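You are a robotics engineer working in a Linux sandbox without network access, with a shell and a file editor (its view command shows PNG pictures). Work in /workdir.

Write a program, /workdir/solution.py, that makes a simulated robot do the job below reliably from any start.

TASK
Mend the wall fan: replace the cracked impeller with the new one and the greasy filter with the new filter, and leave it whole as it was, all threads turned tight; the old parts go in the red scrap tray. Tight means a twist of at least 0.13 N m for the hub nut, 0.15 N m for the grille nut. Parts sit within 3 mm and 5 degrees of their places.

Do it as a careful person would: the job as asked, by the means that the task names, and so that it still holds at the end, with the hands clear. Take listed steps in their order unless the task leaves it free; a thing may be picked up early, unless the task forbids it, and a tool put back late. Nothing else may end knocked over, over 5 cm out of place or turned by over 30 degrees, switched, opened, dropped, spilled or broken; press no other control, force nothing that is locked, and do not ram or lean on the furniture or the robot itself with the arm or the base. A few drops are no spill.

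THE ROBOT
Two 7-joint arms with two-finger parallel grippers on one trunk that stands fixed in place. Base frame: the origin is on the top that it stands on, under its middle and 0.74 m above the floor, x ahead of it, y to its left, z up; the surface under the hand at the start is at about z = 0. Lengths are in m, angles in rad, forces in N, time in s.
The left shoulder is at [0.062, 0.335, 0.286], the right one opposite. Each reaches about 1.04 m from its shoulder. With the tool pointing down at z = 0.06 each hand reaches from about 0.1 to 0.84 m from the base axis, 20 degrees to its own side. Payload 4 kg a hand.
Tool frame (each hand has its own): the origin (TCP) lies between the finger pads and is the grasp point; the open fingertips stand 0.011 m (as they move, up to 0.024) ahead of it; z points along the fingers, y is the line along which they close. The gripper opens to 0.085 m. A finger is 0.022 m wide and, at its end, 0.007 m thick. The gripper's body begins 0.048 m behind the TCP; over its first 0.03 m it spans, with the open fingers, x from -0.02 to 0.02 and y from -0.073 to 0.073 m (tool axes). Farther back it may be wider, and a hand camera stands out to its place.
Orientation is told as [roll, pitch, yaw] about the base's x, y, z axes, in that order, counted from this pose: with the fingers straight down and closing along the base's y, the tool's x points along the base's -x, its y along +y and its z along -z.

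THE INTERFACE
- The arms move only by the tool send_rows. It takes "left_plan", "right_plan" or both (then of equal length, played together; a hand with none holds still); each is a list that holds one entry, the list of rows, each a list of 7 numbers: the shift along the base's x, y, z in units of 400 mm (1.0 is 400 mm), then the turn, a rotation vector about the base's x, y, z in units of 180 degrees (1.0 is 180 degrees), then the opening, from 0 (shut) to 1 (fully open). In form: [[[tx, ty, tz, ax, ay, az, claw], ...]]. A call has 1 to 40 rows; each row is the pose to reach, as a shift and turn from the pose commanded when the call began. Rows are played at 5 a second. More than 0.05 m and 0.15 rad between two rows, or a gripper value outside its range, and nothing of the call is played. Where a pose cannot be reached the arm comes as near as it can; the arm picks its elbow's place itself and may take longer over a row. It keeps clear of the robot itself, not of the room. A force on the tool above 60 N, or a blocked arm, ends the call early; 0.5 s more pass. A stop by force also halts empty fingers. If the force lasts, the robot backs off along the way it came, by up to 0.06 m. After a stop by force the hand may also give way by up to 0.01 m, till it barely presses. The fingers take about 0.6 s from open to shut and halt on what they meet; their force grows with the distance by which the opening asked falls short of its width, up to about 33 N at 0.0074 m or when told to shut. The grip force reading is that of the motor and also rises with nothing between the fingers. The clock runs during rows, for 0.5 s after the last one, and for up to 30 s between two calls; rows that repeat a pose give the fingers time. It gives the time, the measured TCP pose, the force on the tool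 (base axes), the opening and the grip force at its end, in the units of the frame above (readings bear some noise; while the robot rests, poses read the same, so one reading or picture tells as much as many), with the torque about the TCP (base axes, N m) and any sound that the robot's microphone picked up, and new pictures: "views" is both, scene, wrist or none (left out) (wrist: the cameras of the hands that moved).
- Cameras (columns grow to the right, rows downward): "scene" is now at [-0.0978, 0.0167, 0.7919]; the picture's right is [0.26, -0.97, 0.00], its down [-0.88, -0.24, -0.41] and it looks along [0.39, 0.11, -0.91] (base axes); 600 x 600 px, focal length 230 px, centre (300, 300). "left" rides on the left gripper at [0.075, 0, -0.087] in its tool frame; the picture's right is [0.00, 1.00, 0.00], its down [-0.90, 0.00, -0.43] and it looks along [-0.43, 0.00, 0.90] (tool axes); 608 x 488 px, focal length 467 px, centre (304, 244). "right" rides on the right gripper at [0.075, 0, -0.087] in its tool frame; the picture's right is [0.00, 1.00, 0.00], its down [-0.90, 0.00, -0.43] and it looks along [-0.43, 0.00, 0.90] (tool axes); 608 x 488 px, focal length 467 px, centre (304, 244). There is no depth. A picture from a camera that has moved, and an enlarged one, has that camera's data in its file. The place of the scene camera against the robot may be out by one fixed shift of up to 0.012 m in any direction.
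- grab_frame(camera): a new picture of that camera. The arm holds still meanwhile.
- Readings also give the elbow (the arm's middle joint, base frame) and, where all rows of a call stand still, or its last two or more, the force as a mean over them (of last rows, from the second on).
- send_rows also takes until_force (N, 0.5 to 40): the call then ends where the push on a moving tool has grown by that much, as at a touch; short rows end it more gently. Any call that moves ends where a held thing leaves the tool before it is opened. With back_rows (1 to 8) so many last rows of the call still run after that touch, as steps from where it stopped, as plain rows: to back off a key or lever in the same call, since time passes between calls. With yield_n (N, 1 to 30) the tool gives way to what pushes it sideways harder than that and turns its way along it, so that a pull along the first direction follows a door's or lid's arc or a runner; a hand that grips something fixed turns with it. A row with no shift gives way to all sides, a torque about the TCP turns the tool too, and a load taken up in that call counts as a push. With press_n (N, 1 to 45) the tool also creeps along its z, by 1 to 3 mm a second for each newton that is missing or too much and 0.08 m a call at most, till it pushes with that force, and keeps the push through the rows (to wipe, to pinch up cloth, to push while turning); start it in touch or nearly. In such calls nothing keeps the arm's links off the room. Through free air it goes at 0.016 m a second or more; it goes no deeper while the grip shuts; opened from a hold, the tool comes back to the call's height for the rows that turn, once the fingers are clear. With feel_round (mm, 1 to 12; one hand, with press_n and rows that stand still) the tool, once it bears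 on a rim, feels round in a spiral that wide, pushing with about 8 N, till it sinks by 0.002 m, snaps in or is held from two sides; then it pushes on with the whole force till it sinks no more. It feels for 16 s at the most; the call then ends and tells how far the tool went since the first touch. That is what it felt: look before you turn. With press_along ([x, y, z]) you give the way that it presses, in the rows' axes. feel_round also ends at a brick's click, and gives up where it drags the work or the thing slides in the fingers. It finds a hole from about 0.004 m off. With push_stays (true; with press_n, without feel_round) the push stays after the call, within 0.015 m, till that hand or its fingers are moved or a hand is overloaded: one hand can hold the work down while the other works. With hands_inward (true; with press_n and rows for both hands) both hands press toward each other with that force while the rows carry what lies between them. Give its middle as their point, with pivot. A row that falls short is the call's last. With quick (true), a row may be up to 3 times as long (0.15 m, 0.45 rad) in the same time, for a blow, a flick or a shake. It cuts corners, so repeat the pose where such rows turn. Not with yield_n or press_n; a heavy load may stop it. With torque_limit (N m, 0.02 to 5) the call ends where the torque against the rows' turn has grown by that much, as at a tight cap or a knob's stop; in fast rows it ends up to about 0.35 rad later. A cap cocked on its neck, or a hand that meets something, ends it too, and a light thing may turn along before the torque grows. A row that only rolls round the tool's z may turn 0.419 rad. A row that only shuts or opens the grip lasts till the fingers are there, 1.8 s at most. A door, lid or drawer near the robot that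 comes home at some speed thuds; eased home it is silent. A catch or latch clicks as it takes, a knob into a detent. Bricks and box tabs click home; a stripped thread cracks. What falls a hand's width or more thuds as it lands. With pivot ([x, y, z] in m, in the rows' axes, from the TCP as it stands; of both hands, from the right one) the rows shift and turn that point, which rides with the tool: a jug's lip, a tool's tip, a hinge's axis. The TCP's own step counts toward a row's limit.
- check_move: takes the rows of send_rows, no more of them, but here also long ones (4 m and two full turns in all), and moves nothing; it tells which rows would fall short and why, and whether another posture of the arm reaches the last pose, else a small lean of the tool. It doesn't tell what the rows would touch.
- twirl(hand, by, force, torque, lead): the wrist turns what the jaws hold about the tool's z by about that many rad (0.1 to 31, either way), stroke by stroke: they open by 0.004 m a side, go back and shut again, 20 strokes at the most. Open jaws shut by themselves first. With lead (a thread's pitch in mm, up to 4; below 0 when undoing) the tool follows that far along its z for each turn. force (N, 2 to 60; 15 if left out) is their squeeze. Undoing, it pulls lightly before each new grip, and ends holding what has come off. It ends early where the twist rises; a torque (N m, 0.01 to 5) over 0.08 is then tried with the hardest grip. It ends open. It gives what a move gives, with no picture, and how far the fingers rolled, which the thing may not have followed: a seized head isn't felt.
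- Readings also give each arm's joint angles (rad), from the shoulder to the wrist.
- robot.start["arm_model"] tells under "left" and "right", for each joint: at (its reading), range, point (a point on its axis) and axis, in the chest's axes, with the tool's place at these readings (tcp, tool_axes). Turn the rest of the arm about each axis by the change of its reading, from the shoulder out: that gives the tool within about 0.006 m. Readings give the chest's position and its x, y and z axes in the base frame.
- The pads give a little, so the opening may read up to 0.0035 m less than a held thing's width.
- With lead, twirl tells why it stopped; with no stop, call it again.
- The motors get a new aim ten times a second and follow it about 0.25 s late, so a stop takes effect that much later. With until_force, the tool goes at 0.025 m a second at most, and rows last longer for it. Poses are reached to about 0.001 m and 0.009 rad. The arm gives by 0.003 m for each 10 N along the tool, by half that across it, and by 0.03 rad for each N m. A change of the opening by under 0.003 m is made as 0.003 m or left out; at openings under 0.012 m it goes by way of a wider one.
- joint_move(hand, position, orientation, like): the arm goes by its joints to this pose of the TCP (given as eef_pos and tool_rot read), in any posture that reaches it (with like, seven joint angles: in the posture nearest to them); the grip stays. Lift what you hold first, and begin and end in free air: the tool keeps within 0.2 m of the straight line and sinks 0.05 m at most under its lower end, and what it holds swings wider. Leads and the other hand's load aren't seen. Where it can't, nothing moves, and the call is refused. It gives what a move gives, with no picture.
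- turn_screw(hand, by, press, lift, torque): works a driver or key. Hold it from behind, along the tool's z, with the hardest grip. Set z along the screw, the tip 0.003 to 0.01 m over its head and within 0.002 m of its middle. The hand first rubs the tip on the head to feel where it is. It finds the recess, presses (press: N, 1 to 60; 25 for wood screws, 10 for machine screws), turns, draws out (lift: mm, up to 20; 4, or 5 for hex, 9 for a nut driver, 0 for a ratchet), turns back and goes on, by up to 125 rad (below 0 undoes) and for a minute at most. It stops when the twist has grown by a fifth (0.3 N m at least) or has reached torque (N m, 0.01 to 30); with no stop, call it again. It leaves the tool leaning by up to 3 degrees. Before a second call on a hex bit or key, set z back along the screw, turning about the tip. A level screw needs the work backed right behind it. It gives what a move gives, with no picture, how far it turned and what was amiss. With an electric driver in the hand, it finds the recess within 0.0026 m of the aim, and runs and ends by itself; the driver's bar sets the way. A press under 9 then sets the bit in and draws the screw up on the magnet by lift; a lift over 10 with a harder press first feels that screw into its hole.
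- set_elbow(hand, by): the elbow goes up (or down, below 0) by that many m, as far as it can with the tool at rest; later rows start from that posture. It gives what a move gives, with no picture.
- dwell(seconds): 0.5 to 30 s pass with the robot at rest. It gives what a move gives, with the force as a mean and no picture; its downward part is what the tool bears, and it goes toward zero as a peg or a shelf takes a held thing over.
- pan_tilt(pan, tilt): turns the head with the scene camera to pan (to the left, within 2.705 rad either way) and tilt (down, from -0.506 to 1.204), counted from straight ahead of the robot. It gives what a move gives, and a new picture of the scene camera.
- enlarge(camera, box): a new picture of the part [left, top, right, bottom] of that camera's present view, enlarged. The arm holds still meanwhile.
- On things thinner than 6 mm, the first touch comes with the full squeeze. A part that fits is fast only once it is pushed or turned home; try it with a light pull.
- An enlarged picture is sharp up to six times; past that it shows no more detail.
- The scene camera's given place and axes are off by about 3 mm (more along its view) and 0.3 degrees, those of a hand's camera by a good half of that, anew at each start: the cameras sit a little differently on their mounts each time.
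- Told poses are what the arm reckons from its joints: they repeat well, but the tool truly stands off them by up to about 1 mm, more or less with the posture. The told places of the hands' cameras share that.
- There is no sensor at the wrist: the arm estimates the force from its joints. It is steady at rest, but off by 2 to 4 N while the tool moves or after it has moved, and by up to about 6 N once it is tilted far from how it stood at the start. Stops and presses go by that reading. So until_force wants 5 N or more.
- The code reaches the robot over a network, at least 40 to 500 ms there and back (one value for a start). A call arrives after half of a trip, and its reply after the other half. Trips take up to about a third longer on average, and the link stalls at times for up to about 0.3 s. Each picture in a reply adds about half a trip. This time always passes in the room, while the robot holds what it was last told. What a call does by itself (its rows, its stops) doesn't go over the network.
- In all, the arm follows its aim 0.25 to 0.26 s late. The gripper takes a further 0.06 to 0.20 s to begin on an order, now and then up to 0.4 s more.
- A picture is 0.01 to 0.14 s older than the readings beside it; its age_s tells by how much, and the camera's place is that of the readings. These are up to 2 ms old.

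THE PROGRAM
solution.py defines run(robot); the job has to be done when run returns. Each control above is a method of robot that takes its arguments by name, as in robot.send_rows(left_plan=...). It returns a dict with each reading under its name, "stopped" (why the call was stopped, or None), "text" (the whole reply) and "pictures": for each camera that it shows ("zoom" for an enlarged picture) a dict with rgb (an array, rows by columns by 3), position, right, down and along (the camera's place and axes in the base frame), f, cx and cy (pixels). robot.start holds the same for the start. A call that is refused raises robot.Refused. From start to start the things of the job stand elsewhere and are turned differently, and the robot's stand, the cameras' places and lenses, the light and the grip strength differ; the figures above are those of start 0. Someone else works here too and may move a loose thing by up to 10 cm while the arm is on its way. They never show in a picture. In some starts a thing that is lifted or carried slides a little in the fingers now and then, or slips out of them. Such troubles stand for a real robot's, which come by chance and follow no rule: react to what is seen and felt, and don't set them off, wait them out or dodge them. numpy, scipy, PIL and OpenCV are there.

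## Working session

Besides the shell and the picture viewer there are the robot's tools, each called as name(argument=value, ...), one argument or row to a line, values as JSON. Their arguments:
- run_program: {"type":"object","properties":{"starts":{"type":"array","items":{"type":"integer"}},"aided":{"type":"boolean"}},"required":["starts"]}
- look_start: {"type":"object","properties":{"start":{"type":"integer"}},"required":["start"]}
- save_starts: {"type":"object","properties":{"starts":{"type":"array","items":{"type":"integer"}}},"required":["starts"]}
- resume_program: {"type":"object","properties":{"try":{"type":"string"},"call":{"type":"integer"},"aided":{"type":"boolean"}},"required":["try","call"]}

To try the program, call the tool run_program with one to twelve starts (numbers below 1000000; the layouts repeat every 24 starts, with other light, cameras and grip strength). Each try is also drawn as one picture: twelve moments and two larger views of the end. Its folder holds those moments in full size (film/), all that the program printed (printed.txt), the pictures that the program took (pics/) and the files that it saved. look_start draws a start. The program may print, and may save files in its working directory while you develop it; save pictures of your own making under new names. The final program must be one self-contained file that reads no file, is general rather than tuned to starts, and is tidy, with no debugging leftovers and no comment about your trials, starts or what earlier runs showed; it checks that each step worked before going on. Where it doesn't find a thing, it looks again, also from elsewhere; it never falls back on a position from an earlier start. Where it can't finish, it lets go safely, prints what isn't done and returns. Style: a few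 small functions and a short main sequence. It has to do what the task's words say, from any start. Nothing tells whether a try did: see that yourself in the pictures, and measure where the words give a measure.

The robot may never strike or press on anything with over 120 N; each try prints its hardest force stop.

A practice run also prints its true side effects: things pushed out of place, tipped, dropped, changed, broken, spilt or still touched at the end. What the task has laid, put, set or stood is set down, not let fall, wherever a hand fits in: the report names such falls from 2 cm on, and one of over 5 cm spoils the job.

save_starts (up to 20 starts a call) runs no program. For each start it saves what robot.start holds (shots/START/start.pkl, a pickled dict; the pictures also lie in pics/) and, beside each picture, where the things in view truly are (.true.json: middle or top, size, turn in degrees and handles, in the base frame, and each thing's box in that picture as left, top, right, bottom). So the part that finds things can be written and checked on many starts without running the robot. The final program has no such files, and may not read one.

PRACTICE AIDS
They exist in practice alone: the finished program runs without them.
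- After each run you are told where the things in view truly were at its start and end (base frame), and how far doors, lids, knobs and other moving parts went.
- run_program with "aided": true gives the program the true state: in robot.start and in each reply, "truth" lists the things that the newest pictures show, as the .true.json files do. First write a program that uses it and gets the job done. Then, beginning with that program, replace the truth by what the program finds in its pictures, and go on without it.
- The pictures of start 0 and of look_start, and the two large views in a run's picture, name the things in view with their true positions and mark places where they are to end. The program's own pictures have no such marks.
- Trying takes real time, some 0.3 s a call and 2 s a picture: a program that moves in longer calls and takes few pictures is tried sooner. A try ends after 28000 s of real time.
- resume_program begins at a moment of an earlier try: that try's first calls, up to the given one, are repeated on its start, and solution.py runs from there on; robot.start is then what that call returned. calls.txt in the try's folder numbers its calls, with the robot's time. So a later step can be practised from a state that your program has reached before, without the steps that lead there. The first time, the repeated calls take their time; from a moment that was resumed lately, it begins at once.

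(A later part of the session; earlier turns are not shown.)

```bash
cd /workdir && cat src/e_bench* src/f_plan*
```

```text
# ---------------------------------------------------------------- what is where

FLAT = np.array([0.01, 0.01, 0.001, 0.1, 0, 0])         # play in the pose of a thing that lies level,
LOOSE = np.array([0.01, 0.01, 0.004, 0.1, 0.05, 0.05])  # of one that may not,
ASLANT = np.array([0.02, 0.02, 0.02, 0.1, 0.25, 0.25])  # and of one that has fallen
GOOD, FAIR = 0.7, 0.45  # share of an outline that must agree with a picture: to find a thing, and where it is expected


class Bench:
    """The robot, and what it knows of the table and the things on it."""

    def __init__(self, robot):
        self.robot, self.arm, self.other_arm = robot, Arm(robot, 'left'), Arm(robot, 'right')
        self.fan = Thing('fan', (0.085, 0.085), 0, 0.115, CLOSED_FAN, PI, 0.105, 0.018)
        self.grille = Thing('grille', (0.085, 0.085), 0, 0.036, grille_outline(0.02), PI, 0.026, 0.018, (0, 0.079), fitted=True)
        self.nuts, self.hub_nut = [make_grille_nut(-STUDS), make_grille_nut(STUDS)], make_hub_nut()
        self.old_filter = make_filter('greasy filter', -BLUE, True)
        self.new_filter = make_filter('new filter', 0.4 * LIGHT, False)
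        self.old_impeller = make_impeller('cracked impeller', OLIVE, True)
        self.new_impeller = make_impeller('new impeller', BLUE, False)
        self.tray = Thing('scrap tray', (0.14, 0.08), 0, 0.025, edges(box(0.14, 0.08), 0.5 * RED, 0.025, 0.012))
        self.leaflet = make_leaflet()
        self.things = [self.fan, self.grille, *self.nuts, self.hub_nut, self.old_filter, self.new_filter,
                       self.old_impeller, self.new_impeller, self.tray, self.leaflet]
        self.fixtures = [Thing('arm', (0, 0), 0.055, 9, pose=level(arm.shoulder)) for arm in (self.arm, self.other_arm)]
        self.fixtures += [Thing('pole', (0.11, 0), 0.036, 9, pose=level((-0.085, 0))),
                          Thing('foot of the pole', (0, 0), 0.053, 0.1, pose=level((0, 0)))]
        self.table = self.bare = self.home = self.held = self.hold = None
        self.mount, self.troubled = np.zeros(6), False

    def seat_of(self, part):
        return level(self.fan.pose[:2] + turned([part.seat[0], 0], self.fan.pose[3]), part.seat[1], self.fan.pose[3])

    def set_pose(self, thing, pose):
        thing.pose = pose
        if thing is self.fan:
            for part in self.things:
                if part.fitted:
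                    part.pose = self.seat_of(part)

    def set_fitted(self, part, fitted):
        part.fitted = fitted
        self.fan.outline, self.fan.period = (CLOSED_FAN, PI) if self.grille.fitted else (OPEN_FAN, PI / 2)

    def in_hand(self):
        """Where the held part is now."""
        return carried(self.hold[0], self.hold[1], self.arm.pose)

    def obstacles(self, *skip):
        return [thing for thing in self.things + self.fixtures
                if thing.pose is not None and not thing.fitted and thing is not self.held and thing not in skip]

    def support(self, pose):
        """What lies under a part at this pose, other than the table."""
        return [thing for thing in (self.fan, self.tray) if thing.pose is not None and thing.holds(pose)]

    def relief(self, points):
        """How high the tray stands under these points, or the fan's studs, handle, grille, rim, ledge, blades and hub."""
        x, y = np.moveaxis(abs(self.fan.own(points)), -1, 0)
        square, radius, closed = np.maximum(x, y), np.hypot(x, y), self.grille.fitted
        zones = [square > 0.086, np.hypot(x - STUDS, y) < 0.006, closed & (x < 0.028) & (y < 0.011), closed,
                 square > 0.063, radius > 0.055, radius > 0.021]
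        tray = np.select([self.tray.holds(points, 0.01), self.tray.distance(points) < 0.002], [0.004, self.tray.height])
        return np.select(zones, [tray, 0.109, 0.115, 0.099, 0.079, 0.072, 0.038], 0.052)

    def rise_needed(self, poses, points, margin, *skip):
        """How far each pose must rise for the points that ride with it to clear all things by the margin."""
        points = placed(points, poses)
        top = np.max([thing.top_at(points, margin) for thing in self.obstacles(*skip)], axis=0)
        return (top + margin - points[..., 2]).max(-1)

    def look(self):
        """A view from the working hand, without its fingers."""
        view = View(self.robot.grab_frame(camera=self.arm.side)['pictures'][self.arm.side], self.mount)
        for shape in finger_shapes(self.arm.width):
            view.hide(placed(shape, self.arm.pose))
        return view

    def overview(self, picture):
        """A view from the head, without the robot itself."""
        view, cube = View(picture), mirrored([(1, 1, -1), (1, 1, 1)])
        for arm in (self.arm, self.other_arm):
            view.hide(np.vstack([arm.shoulder * (1, 1, 0.15) + 0.042 * cube, arm.shoulder + 0.05 * cube]))
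            view.hide(np.vstack([arm.shoulder + 0.045 * cube, arm.elbow + 0.045 * cube]))
        return view

    def could_lie(self, thing, pose):
        """Whether there is something to bear the thing at this pose, and no other thing is there."""
        if thing is self.fan and thing.pose is not None and apart(pose, thing.pose) < 0.03:
            return True
        if thing.pitch and any(nut is not thing and nut.fitted and gap(nut.pose, pose) < 0.03 for nut in self.nuts):
            return False
        if thing.pitch and (pose[2] > 0.03 or self.fan.holds(pose)):
            under = self.relief(placed(0.5 * thing.footprint(), pose))
            return ((abs(under - pose[2]) < 0.013) & (under > 0.05)).any()
        if pose[2] > 0.012:
            points = placed(thing.footprint(), pose)
            return any(other.distance(points).min() < 0.01 and pose[2] - 0.03 < other.pose[2] + other.height < 0.15
                       for other in self.obstacles(thing, *self.nuts, self.hub_nut))
        core, on_table = placed(0.75 * thing.footprint(), pose), self.table is None or self.table.holds(pose)
        others = [other for other in self.obstacles(thing, self.tray) if not (other.seat and thing is self.tray)]
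        return on_table and all(other.distance(core).min() > 0 for other in others)

    def best_fit(self, view, thing, near, radius, play=FLAT + UP * 0.002, slack=0.003):
        """The thing's likeliest pose within the radius of that one, and the share of its outline that agrees."""
        guesses = [pose for pose in search(view, thing.outline, near, radius, thing.period) if self.could_lie(thing, pose)]
        fits = [fit(view, thing.outline, pose, play * (1, 1, 1, *[thing.period > 0] * 3), thing.height / 25 + slack)
                for pose in guesses[:12 if radius > 0.3 else 4 if radius > 0.03 else 1]]
        pose, share = max(fits, key=lambda one: one[1], default=(None, 0))
        expected = pose is not None and thing.pose is not None and gap(pose, thing.pose) < 0.01
        return (pose, share) if share > (FAIR if expected else GOOD) else (None, 0)

    def spot(self, view, thing, near, radius, play=FLAT):
        if thing.seat and 0.02 < near[2] < 0.035 and apart(near, self.fan.pose) < 0.01:     # deep in the duct
            view = view.through(placed(np.c_[ring(0.055), np.full(33, 0.072)], self.fan.pose))
        return self.best_fit(view, thing, near, radius, play)[0]

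    def whereabouts(self, thing, near, radius):
        """Poses about which to search for a loose thing, each with a radius: on the table and on the fan."""
        tries = [(level(near, 0.004 * (self.tray in self.support(near) and thing is not self.tray), near[3]), radius)]
        if thing.seat and self.fan.pose is not None and apart(self.fan.pose, near) < radius + 0.1:
            tops = (0.099,) if self.grille.fitted else (0.099, 0.079, 0.052, thing.seat[1])
            tries += [(level(self.fan.pose, z, near[3]), 0.085) for z in tops]
        return tries

    def see(self, view, thing, near, radius):
        """Note where the thing lies if this view shows it."""
        if thing.fitted:
            self.see(view, self.fan, level(near, 0, self.fan.pose[3]), radius + abs(thing.seat[0]))
            poses = [self.spot(view, thing, thing.pose, 0.006)]
        elif self.troubled and thing.seat:
            poses = [self.spot_fallen(view, thing, near, radius)]
        else:
            poses = (self.best_fit(view, thing, *where)[0] for where in self.whereabouts(thing, near, radius))
        pose = next((pose for pose in poses if pose is not None), None)
        if pose is not None:
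            self.set_pose(thing, pose)
        return pose is not None

    def spot_fallen(self, view, part, near, radius):
        """The pose of a part that may have fallen: on other things, aslant or, if it is a nut, over."""
        tries, was, found = [(0, *where) for where in self.whereabouts(part, near, radius)], part.lie, []
        if part.lies:
            tries += [(lie, level(near, z, near[3]), radius) for lie, z in product(range(3), (0.002, 0.02))]
        else:
            tries += [(0, level(near, z, near[3]), radius, ASLANT, 0.008) for z in np.arange(0.01, 0.12, 0.02)]
            tries += [(0, part.pose, 0.01, LOOSE)] if part.pose[4:].any() else []
        for lie, *how in tries:
            part.set_lie(lie)
            pose, share = self.best_fit(view, part, *how)
            if pose is not None and all(gap(other.pose, pose) > 0.012 for other in self.obstacles(part) if other.seat):
                found.append((share * len(part.outline) ** 0.5 * (0.95 if pose[4:].any() else 1), pose, lie))
        _, pose, lie = max(found, key=lambda one: one[0], default=(0, None, 1))
        if pose is None and part.lies:
            pose = self.spot_patch(view, part)      # its true lie is told once it is on the table
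        part.set_lie(was if pose is None else lie)
        return pose

    def spot_patch(self, view, nut):
        """The pose of a patch of the nut's colour and size among the fan's slats or blades, or None."""
        grid = placed(np.dstack([*np.mgrid[-85:86, -85:86], np.zeros((171, 171))]) / 1000, self.fan.pose)
        twins = [other for other in self.nuts if other.fitted and other.name == nut.name]
        free = np.all([other.distance(grid) > 0.01 for other in twins], axis=0)
        found = []
        for z in (0.099,) if self.grille.fitted else (0.035, 0.052, 0.075):
            colours, clear = view.sample(view.project(grid + (0, 0, z + 0.009)))
            patch = ndimage.binary_erosion(ndimage.binary_fill_holes(clear & free & nut.tone(colours)), iterations=6)
            fill = ndimage.gaussian_filter(1.0 * patch, 6) * (abs(self.relief(grid) - z) < 0.006)
            found.append((fill.max(), level(grid.reshape(-1, 3)[fill.argmax()], z, self.fan.pose[3])))
        fill, pose = max(found, key=lambda one: one[0])
        if pose[2] < 0.05:      # in the duct the fingers must shut along the wall, and keep off it
            yaw = np.arctan2(*(pose - self.fan.pose)[1::-1])
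            pose = level(self.fan.pose[:2] + turned([min(apart(pose, self.fan.pose), 0.04), 0], yaw), pose[2], yaw)
        return pose if fill > 0.2 else None

    def note_table(self, view):
        """Find the table's edges and its bare wood. Beyond the edges ahead of the robot there may be a wall."""
        things = [thing for thing in self.things if thing.pose is not None and not thing.fitted]
        self.table = find_table(view, np.vstack([placed(thing.footprint(margin=-0.015), thing.pose)[:, :2] for thing in things]))
        for k in range(4):
            yaw = self.table.pose[3] + k * PI / 2
            if np.cos(yaw) > 0.3:
                middle = self.table.pose[:2] + turned([self.table.half[k % 2] + 1, 0], yaw)
                self.fixtures.append(Thing('wall', (1, 3), 0, 9, pose=level(middle, 0, yaw)))
        red, green, blue = np.moveaxis(cv2.GaussianBlur(view.image, (0, 0), 1.5), -1, 0)
        tone = np.dstack([(green - blue) / np.maximum(red - blue, 0.01), red - blue]).astype(np.float32)
        pixels = view.project(placed(self.table.footprint(margin=-0.1), self.table.pose)).astype(np.float32)
        hue, depth = np.median(cv2.remap(tone, pixels[None], None, cv2.INTER_NEAREST)[0], axis=0)
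        view.clear[:] = (abs(tone[..., 0] - hue) < 0.13) & (tone[..., 1] > 0.35 * depth)
        for thing in things:
            view.hide(thing.hull(thing.pose, 0.02), False)
        self.bare = view

    def shift_overview(self, shift):
        """Correct what only the head has seen by what its camera's place is out."""
        walls = [fixture for fixture in self.fixtures if fixture.name == 'wall']
        for thing in (self.leaflet, self.tray, self.new_filter, self.new_impeller, self.table, *walls):
            if thing.pose is not None:
                thing.pose = thing.pose + shift
        self.bare.eye = self.bare.eye + shift[:3]

    def room_at(self, part, poses):
        """How far the part would be from other things at each pose; below 0 where the table has no bare place for it."""
        points = placed(part.footprint(), poses)
        room = np.min([thing.distance(points).min(-1) for thing in self.obstacles(part)], axis=0)
        bare = self.bare.sample(self.bare.project(points * (1, 1, 0)))[1] | ~self.table.holds(points, 0.03)
        return np.where(bare.all(-1), room, -1)


# ---------------------------------------------------------------- planning

LEANS = [0] + [sign * lean for lean in np.arange(0.08, 0.6, 0.08) for sign in (-1, 1)]
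BULGES = [(out, 0) for out in (0, -.05, .05, -.1, .1, -.17, .17, -.25, .25, -.4)] + [(0, .3), (0, -.3), (0, .6), (-.1, .5)]
PACES = [(0, 1), (0, 0.3), (0.35, 0.65), (0.7, 1)]   # the part of a way on which the hand turns
CRAMPED = [(0.006, 2), (0.015, 0.4), (0.03, 0.4)]    # what it costs to come closer to a thing than these margins
TIPPING = np.linspace(1.05, 1.05 - PI / 2, 7)        # the leans of a hand that gives a nut a quarter turn
HOVER = 0.09
BLADE = 0.028                                        # the width of an impeller's blade


def table_grid(bench, step, yaws):
    """Level poses all over that part of the table which the arm reaches well."""
    xy = bench.arm.shoulder[:2] + step * (np.indices((int(1.4 / step),) * 2).reshape(2, -1).T - int(0.7 / step))
    xy = xy[bench.table.holds(xy, 0.085) & (abs(apart(xy, bench.arm.shoulder) - 0.465) < 0.205) & (xy[:, 0] > 0.08)]
    return np.vstack([np.c_[xy, np.tile([0, yaw, 0, 0], (len(xy), 1))] for yaw in yaws])


def free_spots(bench, part, near, suits=lambda pose: True):
    """Places to set a part down, the best first: close to `near`, with room round them, away from the table's edge."""
    yaws = [0] if part.radius else bench.table.pose[3] + np.arange(0, 2 * PI, PI / 10 if part.pitch else PI / 2)
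    poses = table_grid(bench, 0.02, yaws)
    room = bench.room_at(part, poses)
    elbow_room = np.min([thing.distance(poses) for thing in bench.obstacles(part) if thing.height > 0.09], axis=0)
    cost = apart(poses, near) + 3 * np.maximum(0.06 - room, 0) + 3 * np.maximum(0.13 - elbow_room, 0)
    cost += 2 * np.maximum(apart(poses, bench.arm.shoulder) - 0.58, 0) + 0.15 * ~bench.table.holds(poses, 0.12)
    if part.pitch and bench.grille.fitted:
        cost += sum(apart(poses, spot) < 0.17 for spot in free_spots(bench, bench.grille, near)[:1])
    return list(islice(filter(suits, poses[room > 0.02][np.argsort(cost[room > 0.02])]), 200))


def work_places(bench):
    """Poses for the fan at which the hand can turn all the way round on each of its threads, the nearest first."""
    fan, circle = bench.fan, np.vstack([placed(hand_shape(0.04), YAW * yaw) for yaw in np.arange(8) * PI / 4])
    poses = np.vstack([fan.pose * (1, 1, 0, 1, 0, 0), table_grid(bench, 0.015, fan.pose[3] + np.arange(-6, 7) * PI / 12)])
    sites = placed([(0, 0, 0.058), (-STUDS, 0, 0.105), (STUDS, 0, 0.105)], poses)
    fine = (apart(sites, bench.arm.shoulder) > (0.26, 0.245, 0.245)).all(1) & (apart(sites, np.zeros(2)) > 0.19).all(1)
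    poses, sites = poses[fine], sites[fine]
    room, shift = bench.room_at(fan, poses), apart(poses, fan.pose) + 0.05 * abs(poses[:, 3] - fan.pose[3])
    for k in np.argsort(shift + 2 * np.maximum(0.035 - room, 0) * (shift > 0)):
        hands = np.c_[sites[k], np.zeros((3, 3))]
        if (room[k] > 0.015 or shift[k] == 0) and (bench.rise_needed(hands, circle, 0.015, fan) < 0).all():
            yield poses[k]


def hand_for(bench, part, pose, lean, across):
    """The best hand pose that holds the part at this pose, and its cost. `across` is the hand's yaw on a handle."""
    arm, heading = bench.arm, bench.arm.heading(pose)
    turns = np.linspace(TURN_LOW, TURN_HIGH, 15) if part.radius else np.array([(pose[3] + across - heading) % (2 * PI) - 2 * PI])
    hands = np.array([[*pose[:2], pose[2] + part.pinch_at(lean), heading + turn, lean, 0] for turn in turns])
    # A nut is taken with the edge of the pads, away from what the hand leans away from.
    hands[:, :2] += turned([0.005 * np.sign(lean) + 0.004 * lean if part.pitch else part.offset, 0], hands[:, 3])
    if pose[4:].any():
        hands = np.array([carried(hand, levelled(pose), pose) for hand in hands])
    shape, skip = hand_shape(part.width + 0.02), (part, *bench.support(pose))
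    fine = (turns > TURN_LOW - 0.55) & (turns < TURN_HIGH + 0.55) & arm.reaches(hands) & arm.reaches(hands + UP * HOVER)
    fine &= bench.rise_needed(hands, shape, 0.003, *skip) < 0
    for nut in bench.nuts:
        fine &= gap(placed([CAMERA], hands)[:, 0], bench.seat_of(nut) + UP * 0.01) > 0.036      # the tips of the studs
    if part.pitch and bench.fan in skip:
        points = placed(np.vstack([hand_shape(part.width + spare) for spare in (0.013, -0.016)]), hands)
        rise = np.maximum(bench.relief(points) + 0.001 - points[..., 2], 0).max(1)
        hands, fine = hands + np.outer(rise, UP), fine & (rise < 0.007)
    cost = 0.1 * abs(turns + PI) + 0.1 * abs(turns - arm.polar(arm.pose)[3]) + 3 * abs(lean) + np.where(fine, 0, np.inf)
    cost += abs(turns - np.clip(turns, TURN_LOW, TURN_HIGH)) + 0.3 * ~arm.reaches(hands, 0.005)
    cost += sum(extra * (bench.rise_needed(hands, shape, margin, *skip) > 0) for margin, extra in CRAMPED)
    return hands[cost.argmin()], cost.min()


def best_target(bench, part, targets, lean, across):
    """Of the targets, in their order of merit, the one that suits this grip best: its cost, itself and the hand's pose."""
    best = np.inf, None, None
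    for k, target in enumerate(targets):
        if 0.01 * k < best[0]:
            hand, cost = hand_for(bench, part, target, lean, across)
            best = min(best, (cost + 0.01 * k, target, hand), key=lambda one: one[0])
    return best


def plan_grip(bench, part, targets, leans=LEANS):
    """A hand pose in which to take the part so that it can be set down level at one of the targets, or None.

    A part may be taken askew where it can turn as the fingers shut.
    """
    skews = [0] if part.radius or bench.support(part.pose) and not part.pitch else [0, -0.25, 0.25, -0.5, 0.5]
    grips, plans = [], []
    for lean, across, skew in product(leans, [0] if part.radius else np.arange(0, 2 * PI, PI / 2 if part.pitch else PI), skews):
        hand, cost = hand_for(bench, part, part.pose, lean, across + skew)
        grips.append((cost + 4 * abs(skew), hand, lean, across))
    for cost, hand, lean, across in sorted(grips, key=lambda grip: grip[0]):
        if cost < min([total for total, _ in plans], default=np.inf):
            plans.append((cost + best_target(bench, part, targets, lean, across)[0], hand))
    total, hand = min(plans, key=lambda plan: plan[0], default=(np.inf, None))
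    return hand if total < np.inf else None


def plan_blade_grip(bench, impeller):
    """A hand pose on the tip of a blade of a fallen impeller, or None if no blade stands clear enough for that."""
    arm, shape, grips = bench.arm, hand_shape(BLADE + 0.013), []
    for yaw, side, lean in product(np.arange(7) * impeller.period, (-1, 1), LEANS):
        left, right = placed(np.c_[turned([(0.046, 0.0127), (0.046, -0.0155)], yaw), (0.007, 0.007)], impeller.pose)
        turn = (np.arctan2(*(left - right)[1::-1]) - side * PI / 2 - arm.heading(left)) % (2 * PI) - 2 * PI
        hand = np.r_[(left + right) / 2, arm.heading(left) + turn, lean, 0]
        hand[:3] = placed([(0.006 * side, 0, -0.007)], hand)[0]
        points = placed(shape, hand)
        room = (points[:, 2] - bench.relief(points)).min()
        if TURN_LOW < turn < TURN_HIGH and room > 0.002 and arm.reaches(np.array([hand, hand + UP * HOVER])).all():
            if bench.rise_needed(hand, shape, 0.003, impeller, bench.fan, bench.tray) < 0:
                grips.append((3 * abs(lean) + 0.1 * abs(turn + PI) + 0.3 * (side < 0) - 50 * hand[2], hand))
    return min(grips, key=lambda grip: grip[0], default=(0, None))[1]


def tipping(nut, hand):
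    """The poses of a hand that gives a nut on the table a quarter turn."""
    return np.array([[*hand[:2], nut.pinch_at(lean), hand[3], lean, 0] for lean in TIPPING])


def plan_tip(bench, nut, pose):
    """The hand pose from which to tip a fallen nut at this pose, or None. It leans across the arm, clear of the elbow."""
    arm, heading = bench.arm, bench.arm.heading(pose)
    shape = np.vstack([hand_shape(0.05), mirrored(product([0.07], [0, 0.07], [0.27, 0.33, 0.39]))])     # with the wrist
    for turn in (-1.7, -4.6, -2.0, -4.3, -1.4, -4.9, -2.3, -4.0, -1.1) if nut.radius else [(pose[3] - heading) % (2 * PI) - 2 * PI]:
        hands = tipping(nut, level(pose, 0, heading + turn))
        if 0.7 < abs(turn + PI) < 2.2 and pose[2] < 0.008 and arm.reaches(np.vstack([hands, hands + UP * HOVER])).all():
            if (bench.rise_needed(hands, shape, 0.012, nut) < 0).all():
                return hands[0]
    return None


def route(bench, goal, points):
    """A way to a hand pose, round the shoulder, as short and as low as the things on the table allow."""
    arm, share = bench.arm, np.linspace(0, 1, 61)
    start, end = arm.polar(arm.pose), arm.polar(goal)
    swell = np.minimum(1, max(4, 3 * abs(end[1] - start[1])) * np.minimum(share, 1 - share))
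    for margin in (0.025, 0.012, 0.002):
        ways = []
        for bulge, pace in product(BULGES, PACES):
            way = start + (end - start) * share[:, None]
            way[:, :2] += np.outer(swell, bulge)
            way[:, 0] = np.maximum(way[:, 0], min(start[0], end[0], 0.185))
            way[:, 3] = np.interp(share, pace, (start[3], end[3]))
            way = arm.cartesian(way)
            way[:, 2] = np.minimum(start[2], end[2])
            wrist = arm.wrist(way)
            folded = np.sqrt(np.maximum(FOLDED ** 2 - (wrist[:, :2] ** 2).sum(1), 0)) - wrist[:, 2]
            z = way[:, 2] + np.max([bench.rise_needed(way, points, margin), folded, 0 * share], axis=0)
            z = np.where(apart(way[:, None], way[None]) < 0.03, z, 0).max(1)
            way[:, 2] = np.minimum(np.maximum.accumulate(z), np.maximum.accumulate(z[::-1])[::-1])
            way[:, 2] = np.maximum(way[:, 2], np.interp(share, [0, 0.15, 0.85, 1], [start[2], 0, 0, end[2]]))
            if way[:, 2].max() < max(0.36, start[2] + 0.001) and arm.reaches(way[1:-1]).all():
                cost = gap(way[1:], way[:-1]).sum() + way[:, 2].max() + 0.01 * (pace != (0, 1)) + 0.3 * np.abs(bulge).sum()
                ways.append((cost, way))
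        if ways:
            return min(ways, key=lambda one: one[0])[1]
    raise Trouble('there is no clear way for the hand')
```

```bash
cd /workdir && cat src/g_handle* src/h_steps*
```

```text
# ---------------------------------------------------------------- moving, looking and handling

def travel(bench, goal, opening=None):
    """Take the hand, and what it holds, to the goal or as low over it as is clear."""
    arm = bench.arm
    points = hand_shape(max(arm.width, opening or 0))
    if bench.held:
        load = placed(bench.held.footprint(), bench.in_hand())
        points = np.vstack([points, attitude(arm.pose).inv().apply(load - arm.pose[:3])])
    way = route(bench, goal, points)
    if way[0, 2] > arm.pose[2] + 0.004:
        arm.follow([arm.pose + UP * (way[0, 2] - arm.pose[2])], 0.03)
    swing, turn = np.ptp(arm.heading(way)), np.ptp(way[:, 3] - arm.heading(way))
    for leg in np.array_split(way[1:], 1 + int(max(swing / 1.1, turn / 2.2))):
        arm.follow(leg, 0.03 if bench.held else 0.04, opening)
        arm.straighten()


def hover(bench, place, z, turn=-PI):
    """Bring the empty hand to where its camera looks down on a place."""
    arm = bench.arm
    polar = np.r_[np.clip(apart(place, arm.shoulder), 0.22, 0.6), arm.heading(place), z, turn, 0, 0]
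    for _ in range(8):
        goal = arm.cartesian(polar)
        goal[:2] -= turned([0.02, 0], goal[3])
        if bench.rise_needed(goal, hand_shape(0.07), 0.025) < 0.33 - z:
            break
        polar[0] += 0.04 * np.sign(0.3 - polar[0])
    travel(bench, goal, 0.07)


def stand_aside(bench):
    """Swing the working arm out of the head's view."""
    goal = bench.arm.cartesian([0.33, 2.1, 0.33, -PI, 0, 0])
    if bench.table is None:
        bench.arm.follow([bench.arm.pose + UP * max(0.33 - bench.arm.pose[2], 0)])
    travel(bench, goal)


def lookouts(bench, near):
    """Ever wider views, each with the place and the radius to search: from here, from higher up, then from all over."""
    yield bench.look(), near, 0.12
    places = [bench.arm.cartesian([*polar, 0, 0, 0, 0]) for polar in product((0.3, 0.6), np.arange(-2.4, 1.7, 0.3))]
    places = [place for place in sorted(places, key=lambda place: apart(place, near)) if bench.table.holds(place, 0.06)]
    for turn, place in [(-2.0, near), (-4.6, near), *product((-PI, -1.3, -5.0), places)]:
        try:
            hover(bench, place, 0.26, turn)
        except Trouble:
            continue
        yield bench.look(), level(place, 0, near[3]), 0.25


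def find(bench, thing):
    for view, near, radius in lookouts(bench, thing.pose):
        if bench.see(view, thing, near, radius):
            return
    raise Trouble(f'the {thing.name} is nowhere to be seen')


def approach(bench, part, plan, width=None):
    """Bring the open fingers round a part, following it if it is moved. `plan` gives the hand's pose on it, or None."""
    def grip():
        hand = plan()
        if hand is None:
            raise Trouble(f'there is no way to grip the {part.name}')
        return hand
    arm = bench.arm
    for _ in range(6):
        above, opening = grip() + UP * HOVER, (width or part.width) + (0.013 if part.radius or part.pitch else 0.024)
        travel(bench, above, opening + 0.02)
        find(bench, part)
        hand = grip()
        if apart(hand, arm.pose) > 0.04 or abs(hand - arm.pose)[3:].max() > 0.35 or arm.pose[2] > above[2] + 0.1:
            continue
        arm.follow([hand + UP * (arm.pose[2] - hand[2])], opening=opening)
        if arm.lower(hand) < 0.003:
            pose = part.pose if part.lie else bench.spot(bench.look(), part, part.pose, 0.005)
            if pose is not None and apart(pose, part.pose) < (0.0035 if bench.mount.any() else 0.006):
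                bench.set_pose(part, pose)
                return
        arm.follow([arm.pose + UP * (above[2] - arm.pose[2])])
    raise Trouble(f'the fingers did not get round the {part.name}')


def take_hold(bench, part):
    """Shut the fingers on the part between them and note how it lies in them."""
    arm = bench.arm
    arm.grip(0)
    if abs(arm.width - part.width + 0.001) > 0.004 and not part.lie:
        raise Trouble(f'the fingers did not shut on the {part.name}')
    hand = carried(arm.pose, part.pose, levelled(part.pose))
    yaw = part.pose[3] + (wrap(hand[3] - part.pose[3], PI / 2) if part.period and not part.radius else 0)
    bench.held, bench.hold = part, (level(hand, hand[2] - part.pinch_at(hand[4]), yaw), hand)
    if part.seat:
        bench.set_fitted(part, False)
    measure_hold(bench, bench.look())


def measure_hold(bench, view):
    """See how the held part lies in the fingers."""
    part, guess = bench.held, bench.in_hand()
    play = LOOSE * (1, 1, 1, *[part.period > 0] * 3)
    starts = [guess] + search(view, part.outline, guess, 0.012, part.period if part.radius else 0)[:1]
    pose, share = max((fit(view, part.outline, start, play) for start in starts), key=lambda one: one[1])
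    if part.pitch and abs(pose[2] - guess[2]) < 0.0017:
        pose, share = fit(view, part.outline, pose + UP * (guess - pose), play * (1 - 0.9 * UP))
    if share > FAIR and not part.lie:
        bench.hold = pose, bench.arm.pose


def pick(bench, part, targets, leans=LEANS):
    """Take a part in such a way that it can go to one of the poses that `targets` gives."""
    def plan():
        return plan_grip(bench, part, targets(), leans)
    if plan() is None:
        find(bench, part)
    approach(bench, part, plan)
    take_hold(bench, part)
    lift(bench)


def pick_by_blade(bench, impeller):
    """Take a fallen impeller by a blade, if one stands clear; it is then carried as it hangs. Tell whether it was taken."""
    arm, impeller.lie, impeller.offset = bench.arm, 0, 0.0
    if impeller.fitted or plan_blade_grip(bench, impeller) is None:
        return False
    impeller.lie = 1
    approach(bench, impeller, lambda: plan_blade_grip(bench, impeller), BLADE)
    arm.grip(0)
    lowest = placed(impeller.footprint(), impeller.pose)[:, 2].min() - 0.006
    bench.held, bench.hold = impeller, (level(impeller.pose, lowest, impeller.pose[3]), arm.pose)
    impeller.offset = turned((arm.pose - impeller.pose)[:2], -arm.pose[3])[0]
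    lift(bench)
    if impeller.pose[2] - lowest > 0.022:
        raise Trouble(f'the {impeller.name} hangs too steeply to be laid in the tray')
    return True


def lift(bench):
    """Draw the held part straight up, clear of what it stood on or in."""
    foot = bench.in_hand()[2]
    clear = 0.135 if bench.held.seat and bench.fan.holds(bench.arm.pose) else foot + 0.012
    if bench.arm.follow([bench.arm.pose + UP * max(clear - foot, 0.012)], 0.005, until_force=20 if bench.held is bench.fan else 10):
        raise Trouble(f'the {bench.held.name} is stuck')


def hand_at(bench, target, yaw=None):
    """The hand's pose when the held part stands at the target; with a round part the hand takes the yaw given."""
    now = bench.in_hand()
    target = level(target, target[2], target[3] if yaw is None else now[3] + yaw - bench.arm.pose[3])
    hand = carried(bench.arm.pose, now, target)
    hand[3] = bench.arm.heading(hand) + (hand[3] - bench.arm.heading(hand)) % (2 * PI) - 2 * PI
    return hand


def plan_place(bench, targets):
    """The target to which the held part can go as it is held, and the hand's yaw there if that is free."""
    part, lean = bench.held, hand_at(bench, bench.in_hand())[4]
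    _, target, hand = best_target(bench, part, targets, lean, bench.arm.pose[3] - bench.in_hand()[3])
    if target is None:
        raise Trouble(f'there is no place for the {part.name}')
    return target, hand[3] if part.radius else None


def release(bench):
    """Let go of the held part where it stands, and draw the hand up."""
    arm, part = bench.arm, bench.held
    bench.set_pose(part, bench.in_hand() * (1, 1, 1, 1, 0, 0))
    bench.held = None
    arm.grip(arm.width + 0.014)
    arm.follow([arm.pose + UP * HOVER], 0.02)


def set_down(bench, targets):
    """Stand the held part at one of these poses, and see where it has come to rest."""
    arm, part = bench.arm, bench.held
    target, yaw = plan_place(bench, targets)
    travel(bench, hand_at(bench, target, yaw) + UP * 0.015)
    measure_hold(bench, bench.look())
    if arm.lower(hand_at(bench, target, yaw), 0.008) > (0.013 if part.lie else 0.007):
        arm.follow([arm.pose + UP * 0.015])
        raise Trouble(f'something is in the way of the {part.name}')
    release(bench)
    find(bench, part)


def tip_over(bench, nut):
    """Give a fallen nut a quarter turn where it lies."""
    arm = bench.arm
    approach(bench, nut, lambda: plan_tip(bench, nut, nut.pose) if nut.lie else None)
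    take_hold(bench, nut)
    hands = tipping(nut, arm.pose)
    arm.follow(hands + UP * 0.015, 0.01)
    nut.set_lie(nut.lie - 1)
    bench.hold = level(hands[-1], 0, hands[-1, 3]), hands[-1]
    arm.lower(hands[-1], 0.003)
    release(bench)
    hover(bench, nut.pose, 0.11)
    find(bench, nut)


def set_upright(bench, nut):
    """If a nut has fallen over, tip it back, at a place where there is room for that."""
    def suits(spot):
        errors = [level(turned([0.008, 0], k * PI / 2), 0, 0.06 * (-1) ** k) for k in range(4)]
        return all(plan_tip(bench, nut, spot + error) is not None for error in errors)

    def spots():
        return free_spots(bench, nut, nut.pose, suits)
    for _ in range(6):
        if not nut.lie:
            return
        if plan_tip(bench, nut, nut.pose) is not None:
            tip_over(bench, nut)
        else:
            pick(bench, nut, spots)
            set_down(bench, spots())
    raise Trouble(f'the {nut.name} does not stand up')


def let_go(bench):
    """After a trouble: set down what the hand still holds, and bring the hand up."""
    arm, part = bench.arm, bench.held
    if part and arm.width > part.width / 2:
        try:
            lift(bench)
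            return set_down(bench, free_spots(bench, part, arm.pose))
        except Trouble:
            if bench.held and arm.width > part.width / 2:
                arm.lower(arm.pose - UP * bench.in_hand()[2], 0.008)
                return release(bench)
    lost = bench.held
    if lost:
        bench.set_pose(lost, level(bench.in_hand(), 0, bench.in_hand()[3]))
        bench.held = None
    arm.grip(max(arm.opening, arm.width + 0.012))
    arm.follow([arm.pose + UP * max(0.17 - arm.pose[2], 0.02)])
    arm.straighten()
    if lost:
        hover(bench, lost.pose, 0.2, arm.polar(arm.pose)[3])
        find(bench, lost)


# ---------------------------------------------------------------- threads and seats

STROKE = 3.6    # a turn of the hand that leaves the elbow near its place
TIGHT = 0.22    # N m, with a margin over what either nut needs


def on_axis(bench, nut, height, turn):
    """The hand's pose on a nut that stands so far up its thread."""
    return level(nut.pose, nut.seat[1] + np.clip(height, 0, nut.travel) + nut.pinch, bench.arm.heading(nut.pose) + turn)


def stroke(bench, nut, height, by, **how):
    """Wind the open hand back and turn the nut, below 0 to undo it; give why that ended and the nut's new height."""
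    arm = bench.arm
    start = on_axis(bench, nut, height, np.sign(by) * STROKE / 2 - PI)
    arm.play([*np.linspace(arm.pose, arm.pose + YAW * (start - arm.pose), 16), start], nut.width + 0.012)
    stopped, rolled = arm.twirl(by=by, lead=np.sign(by) * 1000 * nut.pitch, **how)
    nut.pose = level((start + arm.pose) / 2, *nut.pose[2:4])    # the hand has swung round the thread's axis
    return stopped, height - np.sign(by) * max(rolled, 1) * nut.pitch / (2 * PI)


def unscrew(bench, nut):
    """Undo a nut and lift it off."""
    approach(bench, nut, lambda: on_axis(bench, nut, nut.pose[2] - nut.seat[1], -PI))
    stopped, height = '', nut.pose[2] - nut.seat[1]
    while 'still held' not in stopped:
        if height > nut.travel + 3 * nut.pitch:
            raise Trouble(f'the {nut.name} has not come off')
        stopped, height = stroke(bench, nut, height, -STROKE, force=20)
    take_hold(bench, nut)
    lift(bench)
    bench.arm.straighten()


def start_thread(bench, nut):
    """Turn the held nut, which stands on the tip of its thread, as far as the wrist goes; give its height."""
    arm, start = bench.arm, bench.in_hand()
    turn = (TURN_LOW - TURN_HIGH) * (YAW + UP * nut.pitch / (2 * PI))
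    arm.follow([carried(arm.pose, start, start + share * turn) for share in np.linspace(0, 1, 20)])
    nut.pose, bench.held = bench.seat_of(nut), None
    bench.set_fitted(nut, True)
    arm.grip(nut.width + 0.012)
    return nut.travel + turn[2]


def tighten(bench, nut, height):
    """Turn the nut down until it takes the torque, and takes it again at a new grip."""
    was_tight = False
    while height > -3 * nut.pitch:
        stopped, height = stroke(bench, nut, height, 2 if was_tight else STROKE, force=15, torque=TIGHT)
        if was_tight and 'torque' in stopped:
            return
        was_tight = 'torque' in stopped
    raise Trouble(f'the {nut.name} has not come tight')


def seats(bench, part):
    seat = bench.seat_of(part) + UP * part.travel
    return [seat, seat + YAW * PI] if part is bench.new_filter else [seat]


def lower_into_seat(bench, part):
    """Line the held part up over its place in the fan and lower it until it sits there."""
    arm = bench.arm
    target, yaw = plan_place(bench, seats(bench, part))
    yaw, flip = arm.heading(target) + TURN_HIGH if part.pitch else yaw, target[3] - bench.fan.pose[3]
    for nudge in [(0, 0), (0, 0), *turned([0.0013, 0], np.arange(4) * PI / 2)]:
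        for _ in range(3):
            above = hand_at(bench, seats(bench, part)[0] + YAW * flip, yaw)
            travel(bench, above + UP * (0.14 - target[2]))
            view = bench.look()
            measure_hold(bench, view)
            view.hide(part.hull(bench.in_hand(), 0.002))
            if part.radius and not bench.see(view, bench.fan, bench.fan.pose, 0.11):
                raise Trouble('the fan is not where it was')
            goal = hand_at(bench, seats(bench, part)[0] + YAW * flip + np.r_[nudge, 0, 0, 0, 0], yaw)
            if apart(goal, arm.pose) < 0.01:
                break
        height = arm.lower(goal, 0.006)
        if -0.004 < height < (0.001 if part in bench.nuts else 0.002):
            return
        arm.follow([arm.pose + UP * (0.125 - bench.in_hand()[2])], 0.01)
    raise Trouble(f'the {part.name} does not go into its place')


def sits_right(bench, part):
    """Look whether a part lies in its place in the fan."""
    view = bench.look()
    bench.see(view, bench.fan, bench.fan.pose, 0.02)
    seat = bench.seat_of(part)
    pose = bench.spot(view, part, seat, 0.008, LOOSE * (0.05, 0.05, 1, 1, 1, 1) if part.pitch else LOOSE)
    within = 0.0018 if part.pitch else 0.0028
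    return pose is not None and gap(pose, seat) < within and abs(pose[4:]).max() < 0.05


# ---------------------------------------------------------------- the steps

TRIES = 6


def survey(bench):
    """Get both arms out of the head's view and find everything on the table."""
    if bench.other_arm.pose[2] < 0.7:
        bench.other_arm.raise_high()
    stand_aside(bench)
    things, middle = [bench.fan, bench.leaflet, bench.tray, bench.new_filter, bench.new_impeller], level((0.25, 0.15))
    views = [bench.overview(bench.robot.grab_frame(camera='scene')['pictures']['scene'])]
    for pan in (None, 0.8, -0.2):
        if pan and any(thing.pose is None for thing in things):
            views.append(bench.overview(bench.robot.pan_tilt(pan=pan, tilt=1.2)['pictures']['scene']))
        for thing in things:
            if thing.pose is not None or bench.see(views[-1], thing, middle, 0.65):
                views[-1].hide(thing.hull(thing.pose, 0.002))
    if bench.leaflet.pose is None or bench.fan.pose is None:
        raise Trouble('the fan or the leaflet is not to be seen')
    if bench.table is None:
        bench.note_table(views[0])
    sighted = bench.fan.pose
    find(bench, bench.fan)
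    if apart(bench.fan.pose, sighted) < 0.025:
        bench.shift_overview(level(bench.fan.pose - sighted))
    for thing in things:
        if thing.pose is None and not any(bench.see(view, thing, *where) for view, *where in lookouts(bench, middle)):
            raise Trouble(f'the {thing.name} is nowhere to be seen')


def make_room(bench):
    """If the fan stands too close to the arm to be worked on, move it a little."""
    fan = bench.fan
    for place in work_places(bench):
        if apart(place, fan.pose) == 0 and place[3] == fan.pose[3]:
            return
        if plan_grip(bench, fan, [place]) is not None:
            pick(bench, fan, lambda: [place])
            bench.home = fan.pose * (1, 1, 0, 1, 0, 0) if bench.home is None else bench.home
            return set_down(bench, [place])
    raise Trouble('there is no room to work on the fan')


def calibrate(bench):
    """Look at the fan from all sides to learn how the hand's camera sits on its mount."""
    views, poses = [], []
    for turn, z in ((-1.1, 0.21), (-2.5, 0.16), (-3.9, 0.21), (-5.3, 0.17)):
        hover(bench, bench.fan.pose, z, turn)
        views.append(bench.look())
        poses.append(bench.spot(views[-1], bench.fan, bench.fan.pose, 0.03, LOOSE))
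        if poses[-1] is None or apart(poses[-1], poses[0]) > 0.012:
            find(bench, bench.fan)
            raise Trouble('the fan is not where it was')
    bench.mount, pose = find_mount(views, bench.fan.outline, poses)
    bench.set_pose(bench.fan, pose)


def take_off(bench, part):
    """Take a part off the fan and stand it on the table."""
    def spots():
        return free_spots(bench, part, bench.fan.pose)
    if part.fitted and part.pitch:
        unscrew(bench, part)
    else:
        pick(bench, part, spots)
    set_down(bench, spots())
    set_upright(bench, part)


def scrap(bench, part):
    """Take an old part out of the fan and lay it in the tray."""
    tray = bench.tray

    def spots():
        sideways = (0, -0.01, 0.01) if part.radius else (0,)
        ends = [tray.pose[:2] + turned([x, y], tray.pose[3]) for y in sideways for x in (-0.064, 0.064)]
        return [level(end, 0.004, tray.pose[3] + k * PI / 2) for end in ends for k in range(1 if part.radius else 4)
                if all(other.distance(end) > 0.055 for other in bench.obstacles(part, tray))]

    def look_at_tray():     # from its long side, so that both its ends are in the picture
        hover(bench, tray.pose, 0.24, wrap(tray.pose[3] + PI / 2 - bench.arm.heading(tray.pose), PI) - PI)
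        find(bench, tray)
    look_at_tray()
    if not (part.radius and pick_by_blade(bench, part)):
        pick(bench, part, spots)
    set_down(bench, spots())
    look_at_tray()
    if not tray.holds(placed(part.footprint(), part.pose), 0.002).all():
        raise Trouble(f'the {part.name} is not in the tray')


def fetch(bench, part):
    """Take up a part with the hand upright; if it lies badly for that, first move it to a better place."""
    def targets():
        return [] if part.lie or abs(part.pose[4:]).max() > 0.1 else seats(bench, part)
    for _ in range(3):
        set_upright(bench, part)
        if plan_grip(bench, part, targets(), [0]) is not None:
            return pick(bench, part, targets, [0])
        pick(bench, part, lambda: free_spots(bench, part, bench.fan.pose))
        set_down(bench, free_spots(bench, part, bench.fan.pose))
    raise Trouble(f'there is no way to grip the {part.name}')


def put_on(bench, part):
    """Put a part in its place in the fan; a nut is turned tight."""
    if part.fitted:
        take_off(bench, part)
    if not part.radius:
        hover(bench, bench.fan.pose, 0.2)
        find(bench, bench.fan)
    fetch(bench, part)
    lower_into_seat(bench, part)
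    if part.pitch:
        tighten(bench, part, start_thread(bench, part))
        bench.arm.follow([bench.arm.pose + UP * 0.05], 0.02)
        bench.arm.straighten()
    else:
        release(bench)
        bench.set_fitted(part, True)
    if not sits_right(bench, part):
        raise Trouble(f'the {part.name} does not sit right')


def put_back(bench):
    """Stand the fan where it stood."""
    def at_home():
        return apart(fan.pose, home) < 0.02 and abs(fan.pose[3] - home[3]) < 0.2
    fan, home = bench.fan, bench.home
    if home is not None:
        hover(bench, fan.pose, 0.2)
        find(bench, fan)
        if not at_home():
            pick(bench, fan, lambda: [home])
            set_down(bench, [home])
        if not at_home():
            raise Trouble('the fan is not back in its place')


def persist(bench, step, *parts):
    """Do a step, if need be several times, each time with the hand free; tell whether it worked."""
    for _ in range(TRIES):
        try:
            if bench.troubled:
                let_go(bench)
            step(bench, *parts)
            bench.troubled = False
            return True
        except (Trouble, bench.robot.Refused) as trouble:
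            print(f'Trouble: {trouble}')
            bench.troubled = True
    return False


def run(robot):
    bench = Bench(robot)
    steps = [('find the things', survey),
             ('make room to work', make_room),
             ('set up the camera', calibrate),
             ('take off the first grille nut', take_off, bench.nuts[0]),
             ('take off the second grille nut', take_off, bench.nuts[1]),
             ('take off the grille', take_off, bench.grille),
             ('scrap the greasy filter', scrap, bench.old_filter),
             ('take off the hub nut', take_off, bench.hub_nut),
             ('scrap the cracked impeller', scrap, bench.old_impeller),
             ('fit the new impeller', put_on, bench.new_impeller),
             ('tighten the hub nut', put_on, bench.hub_nut),
             ('fit the new filter', put_on, bench.new_filter),
             ('fit the grille', put_on, bench.grille),
             ('tighten the first grille nut', put_on, bench.nuts[0]),
             ('tighten the second grille nut', put_on, bench.nuts[1]),
             ('put the fan back', put_back)]
    undone, blocked = [], False
    for name, step, *parts in steps:
        if blocked or not persist(bench, step, *parts):
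            undone.append(name)
            # Only an old part that is off the fan does not hinder the rest of the job.
            blocked = blocked or step is not scrap or bench.fan.distance(parts[0].pose) < 0.08
    persist(bench, stand_aside)
    print('Not done: ' + '; '.join(undone) if undone else 'The fan is mended.')
```

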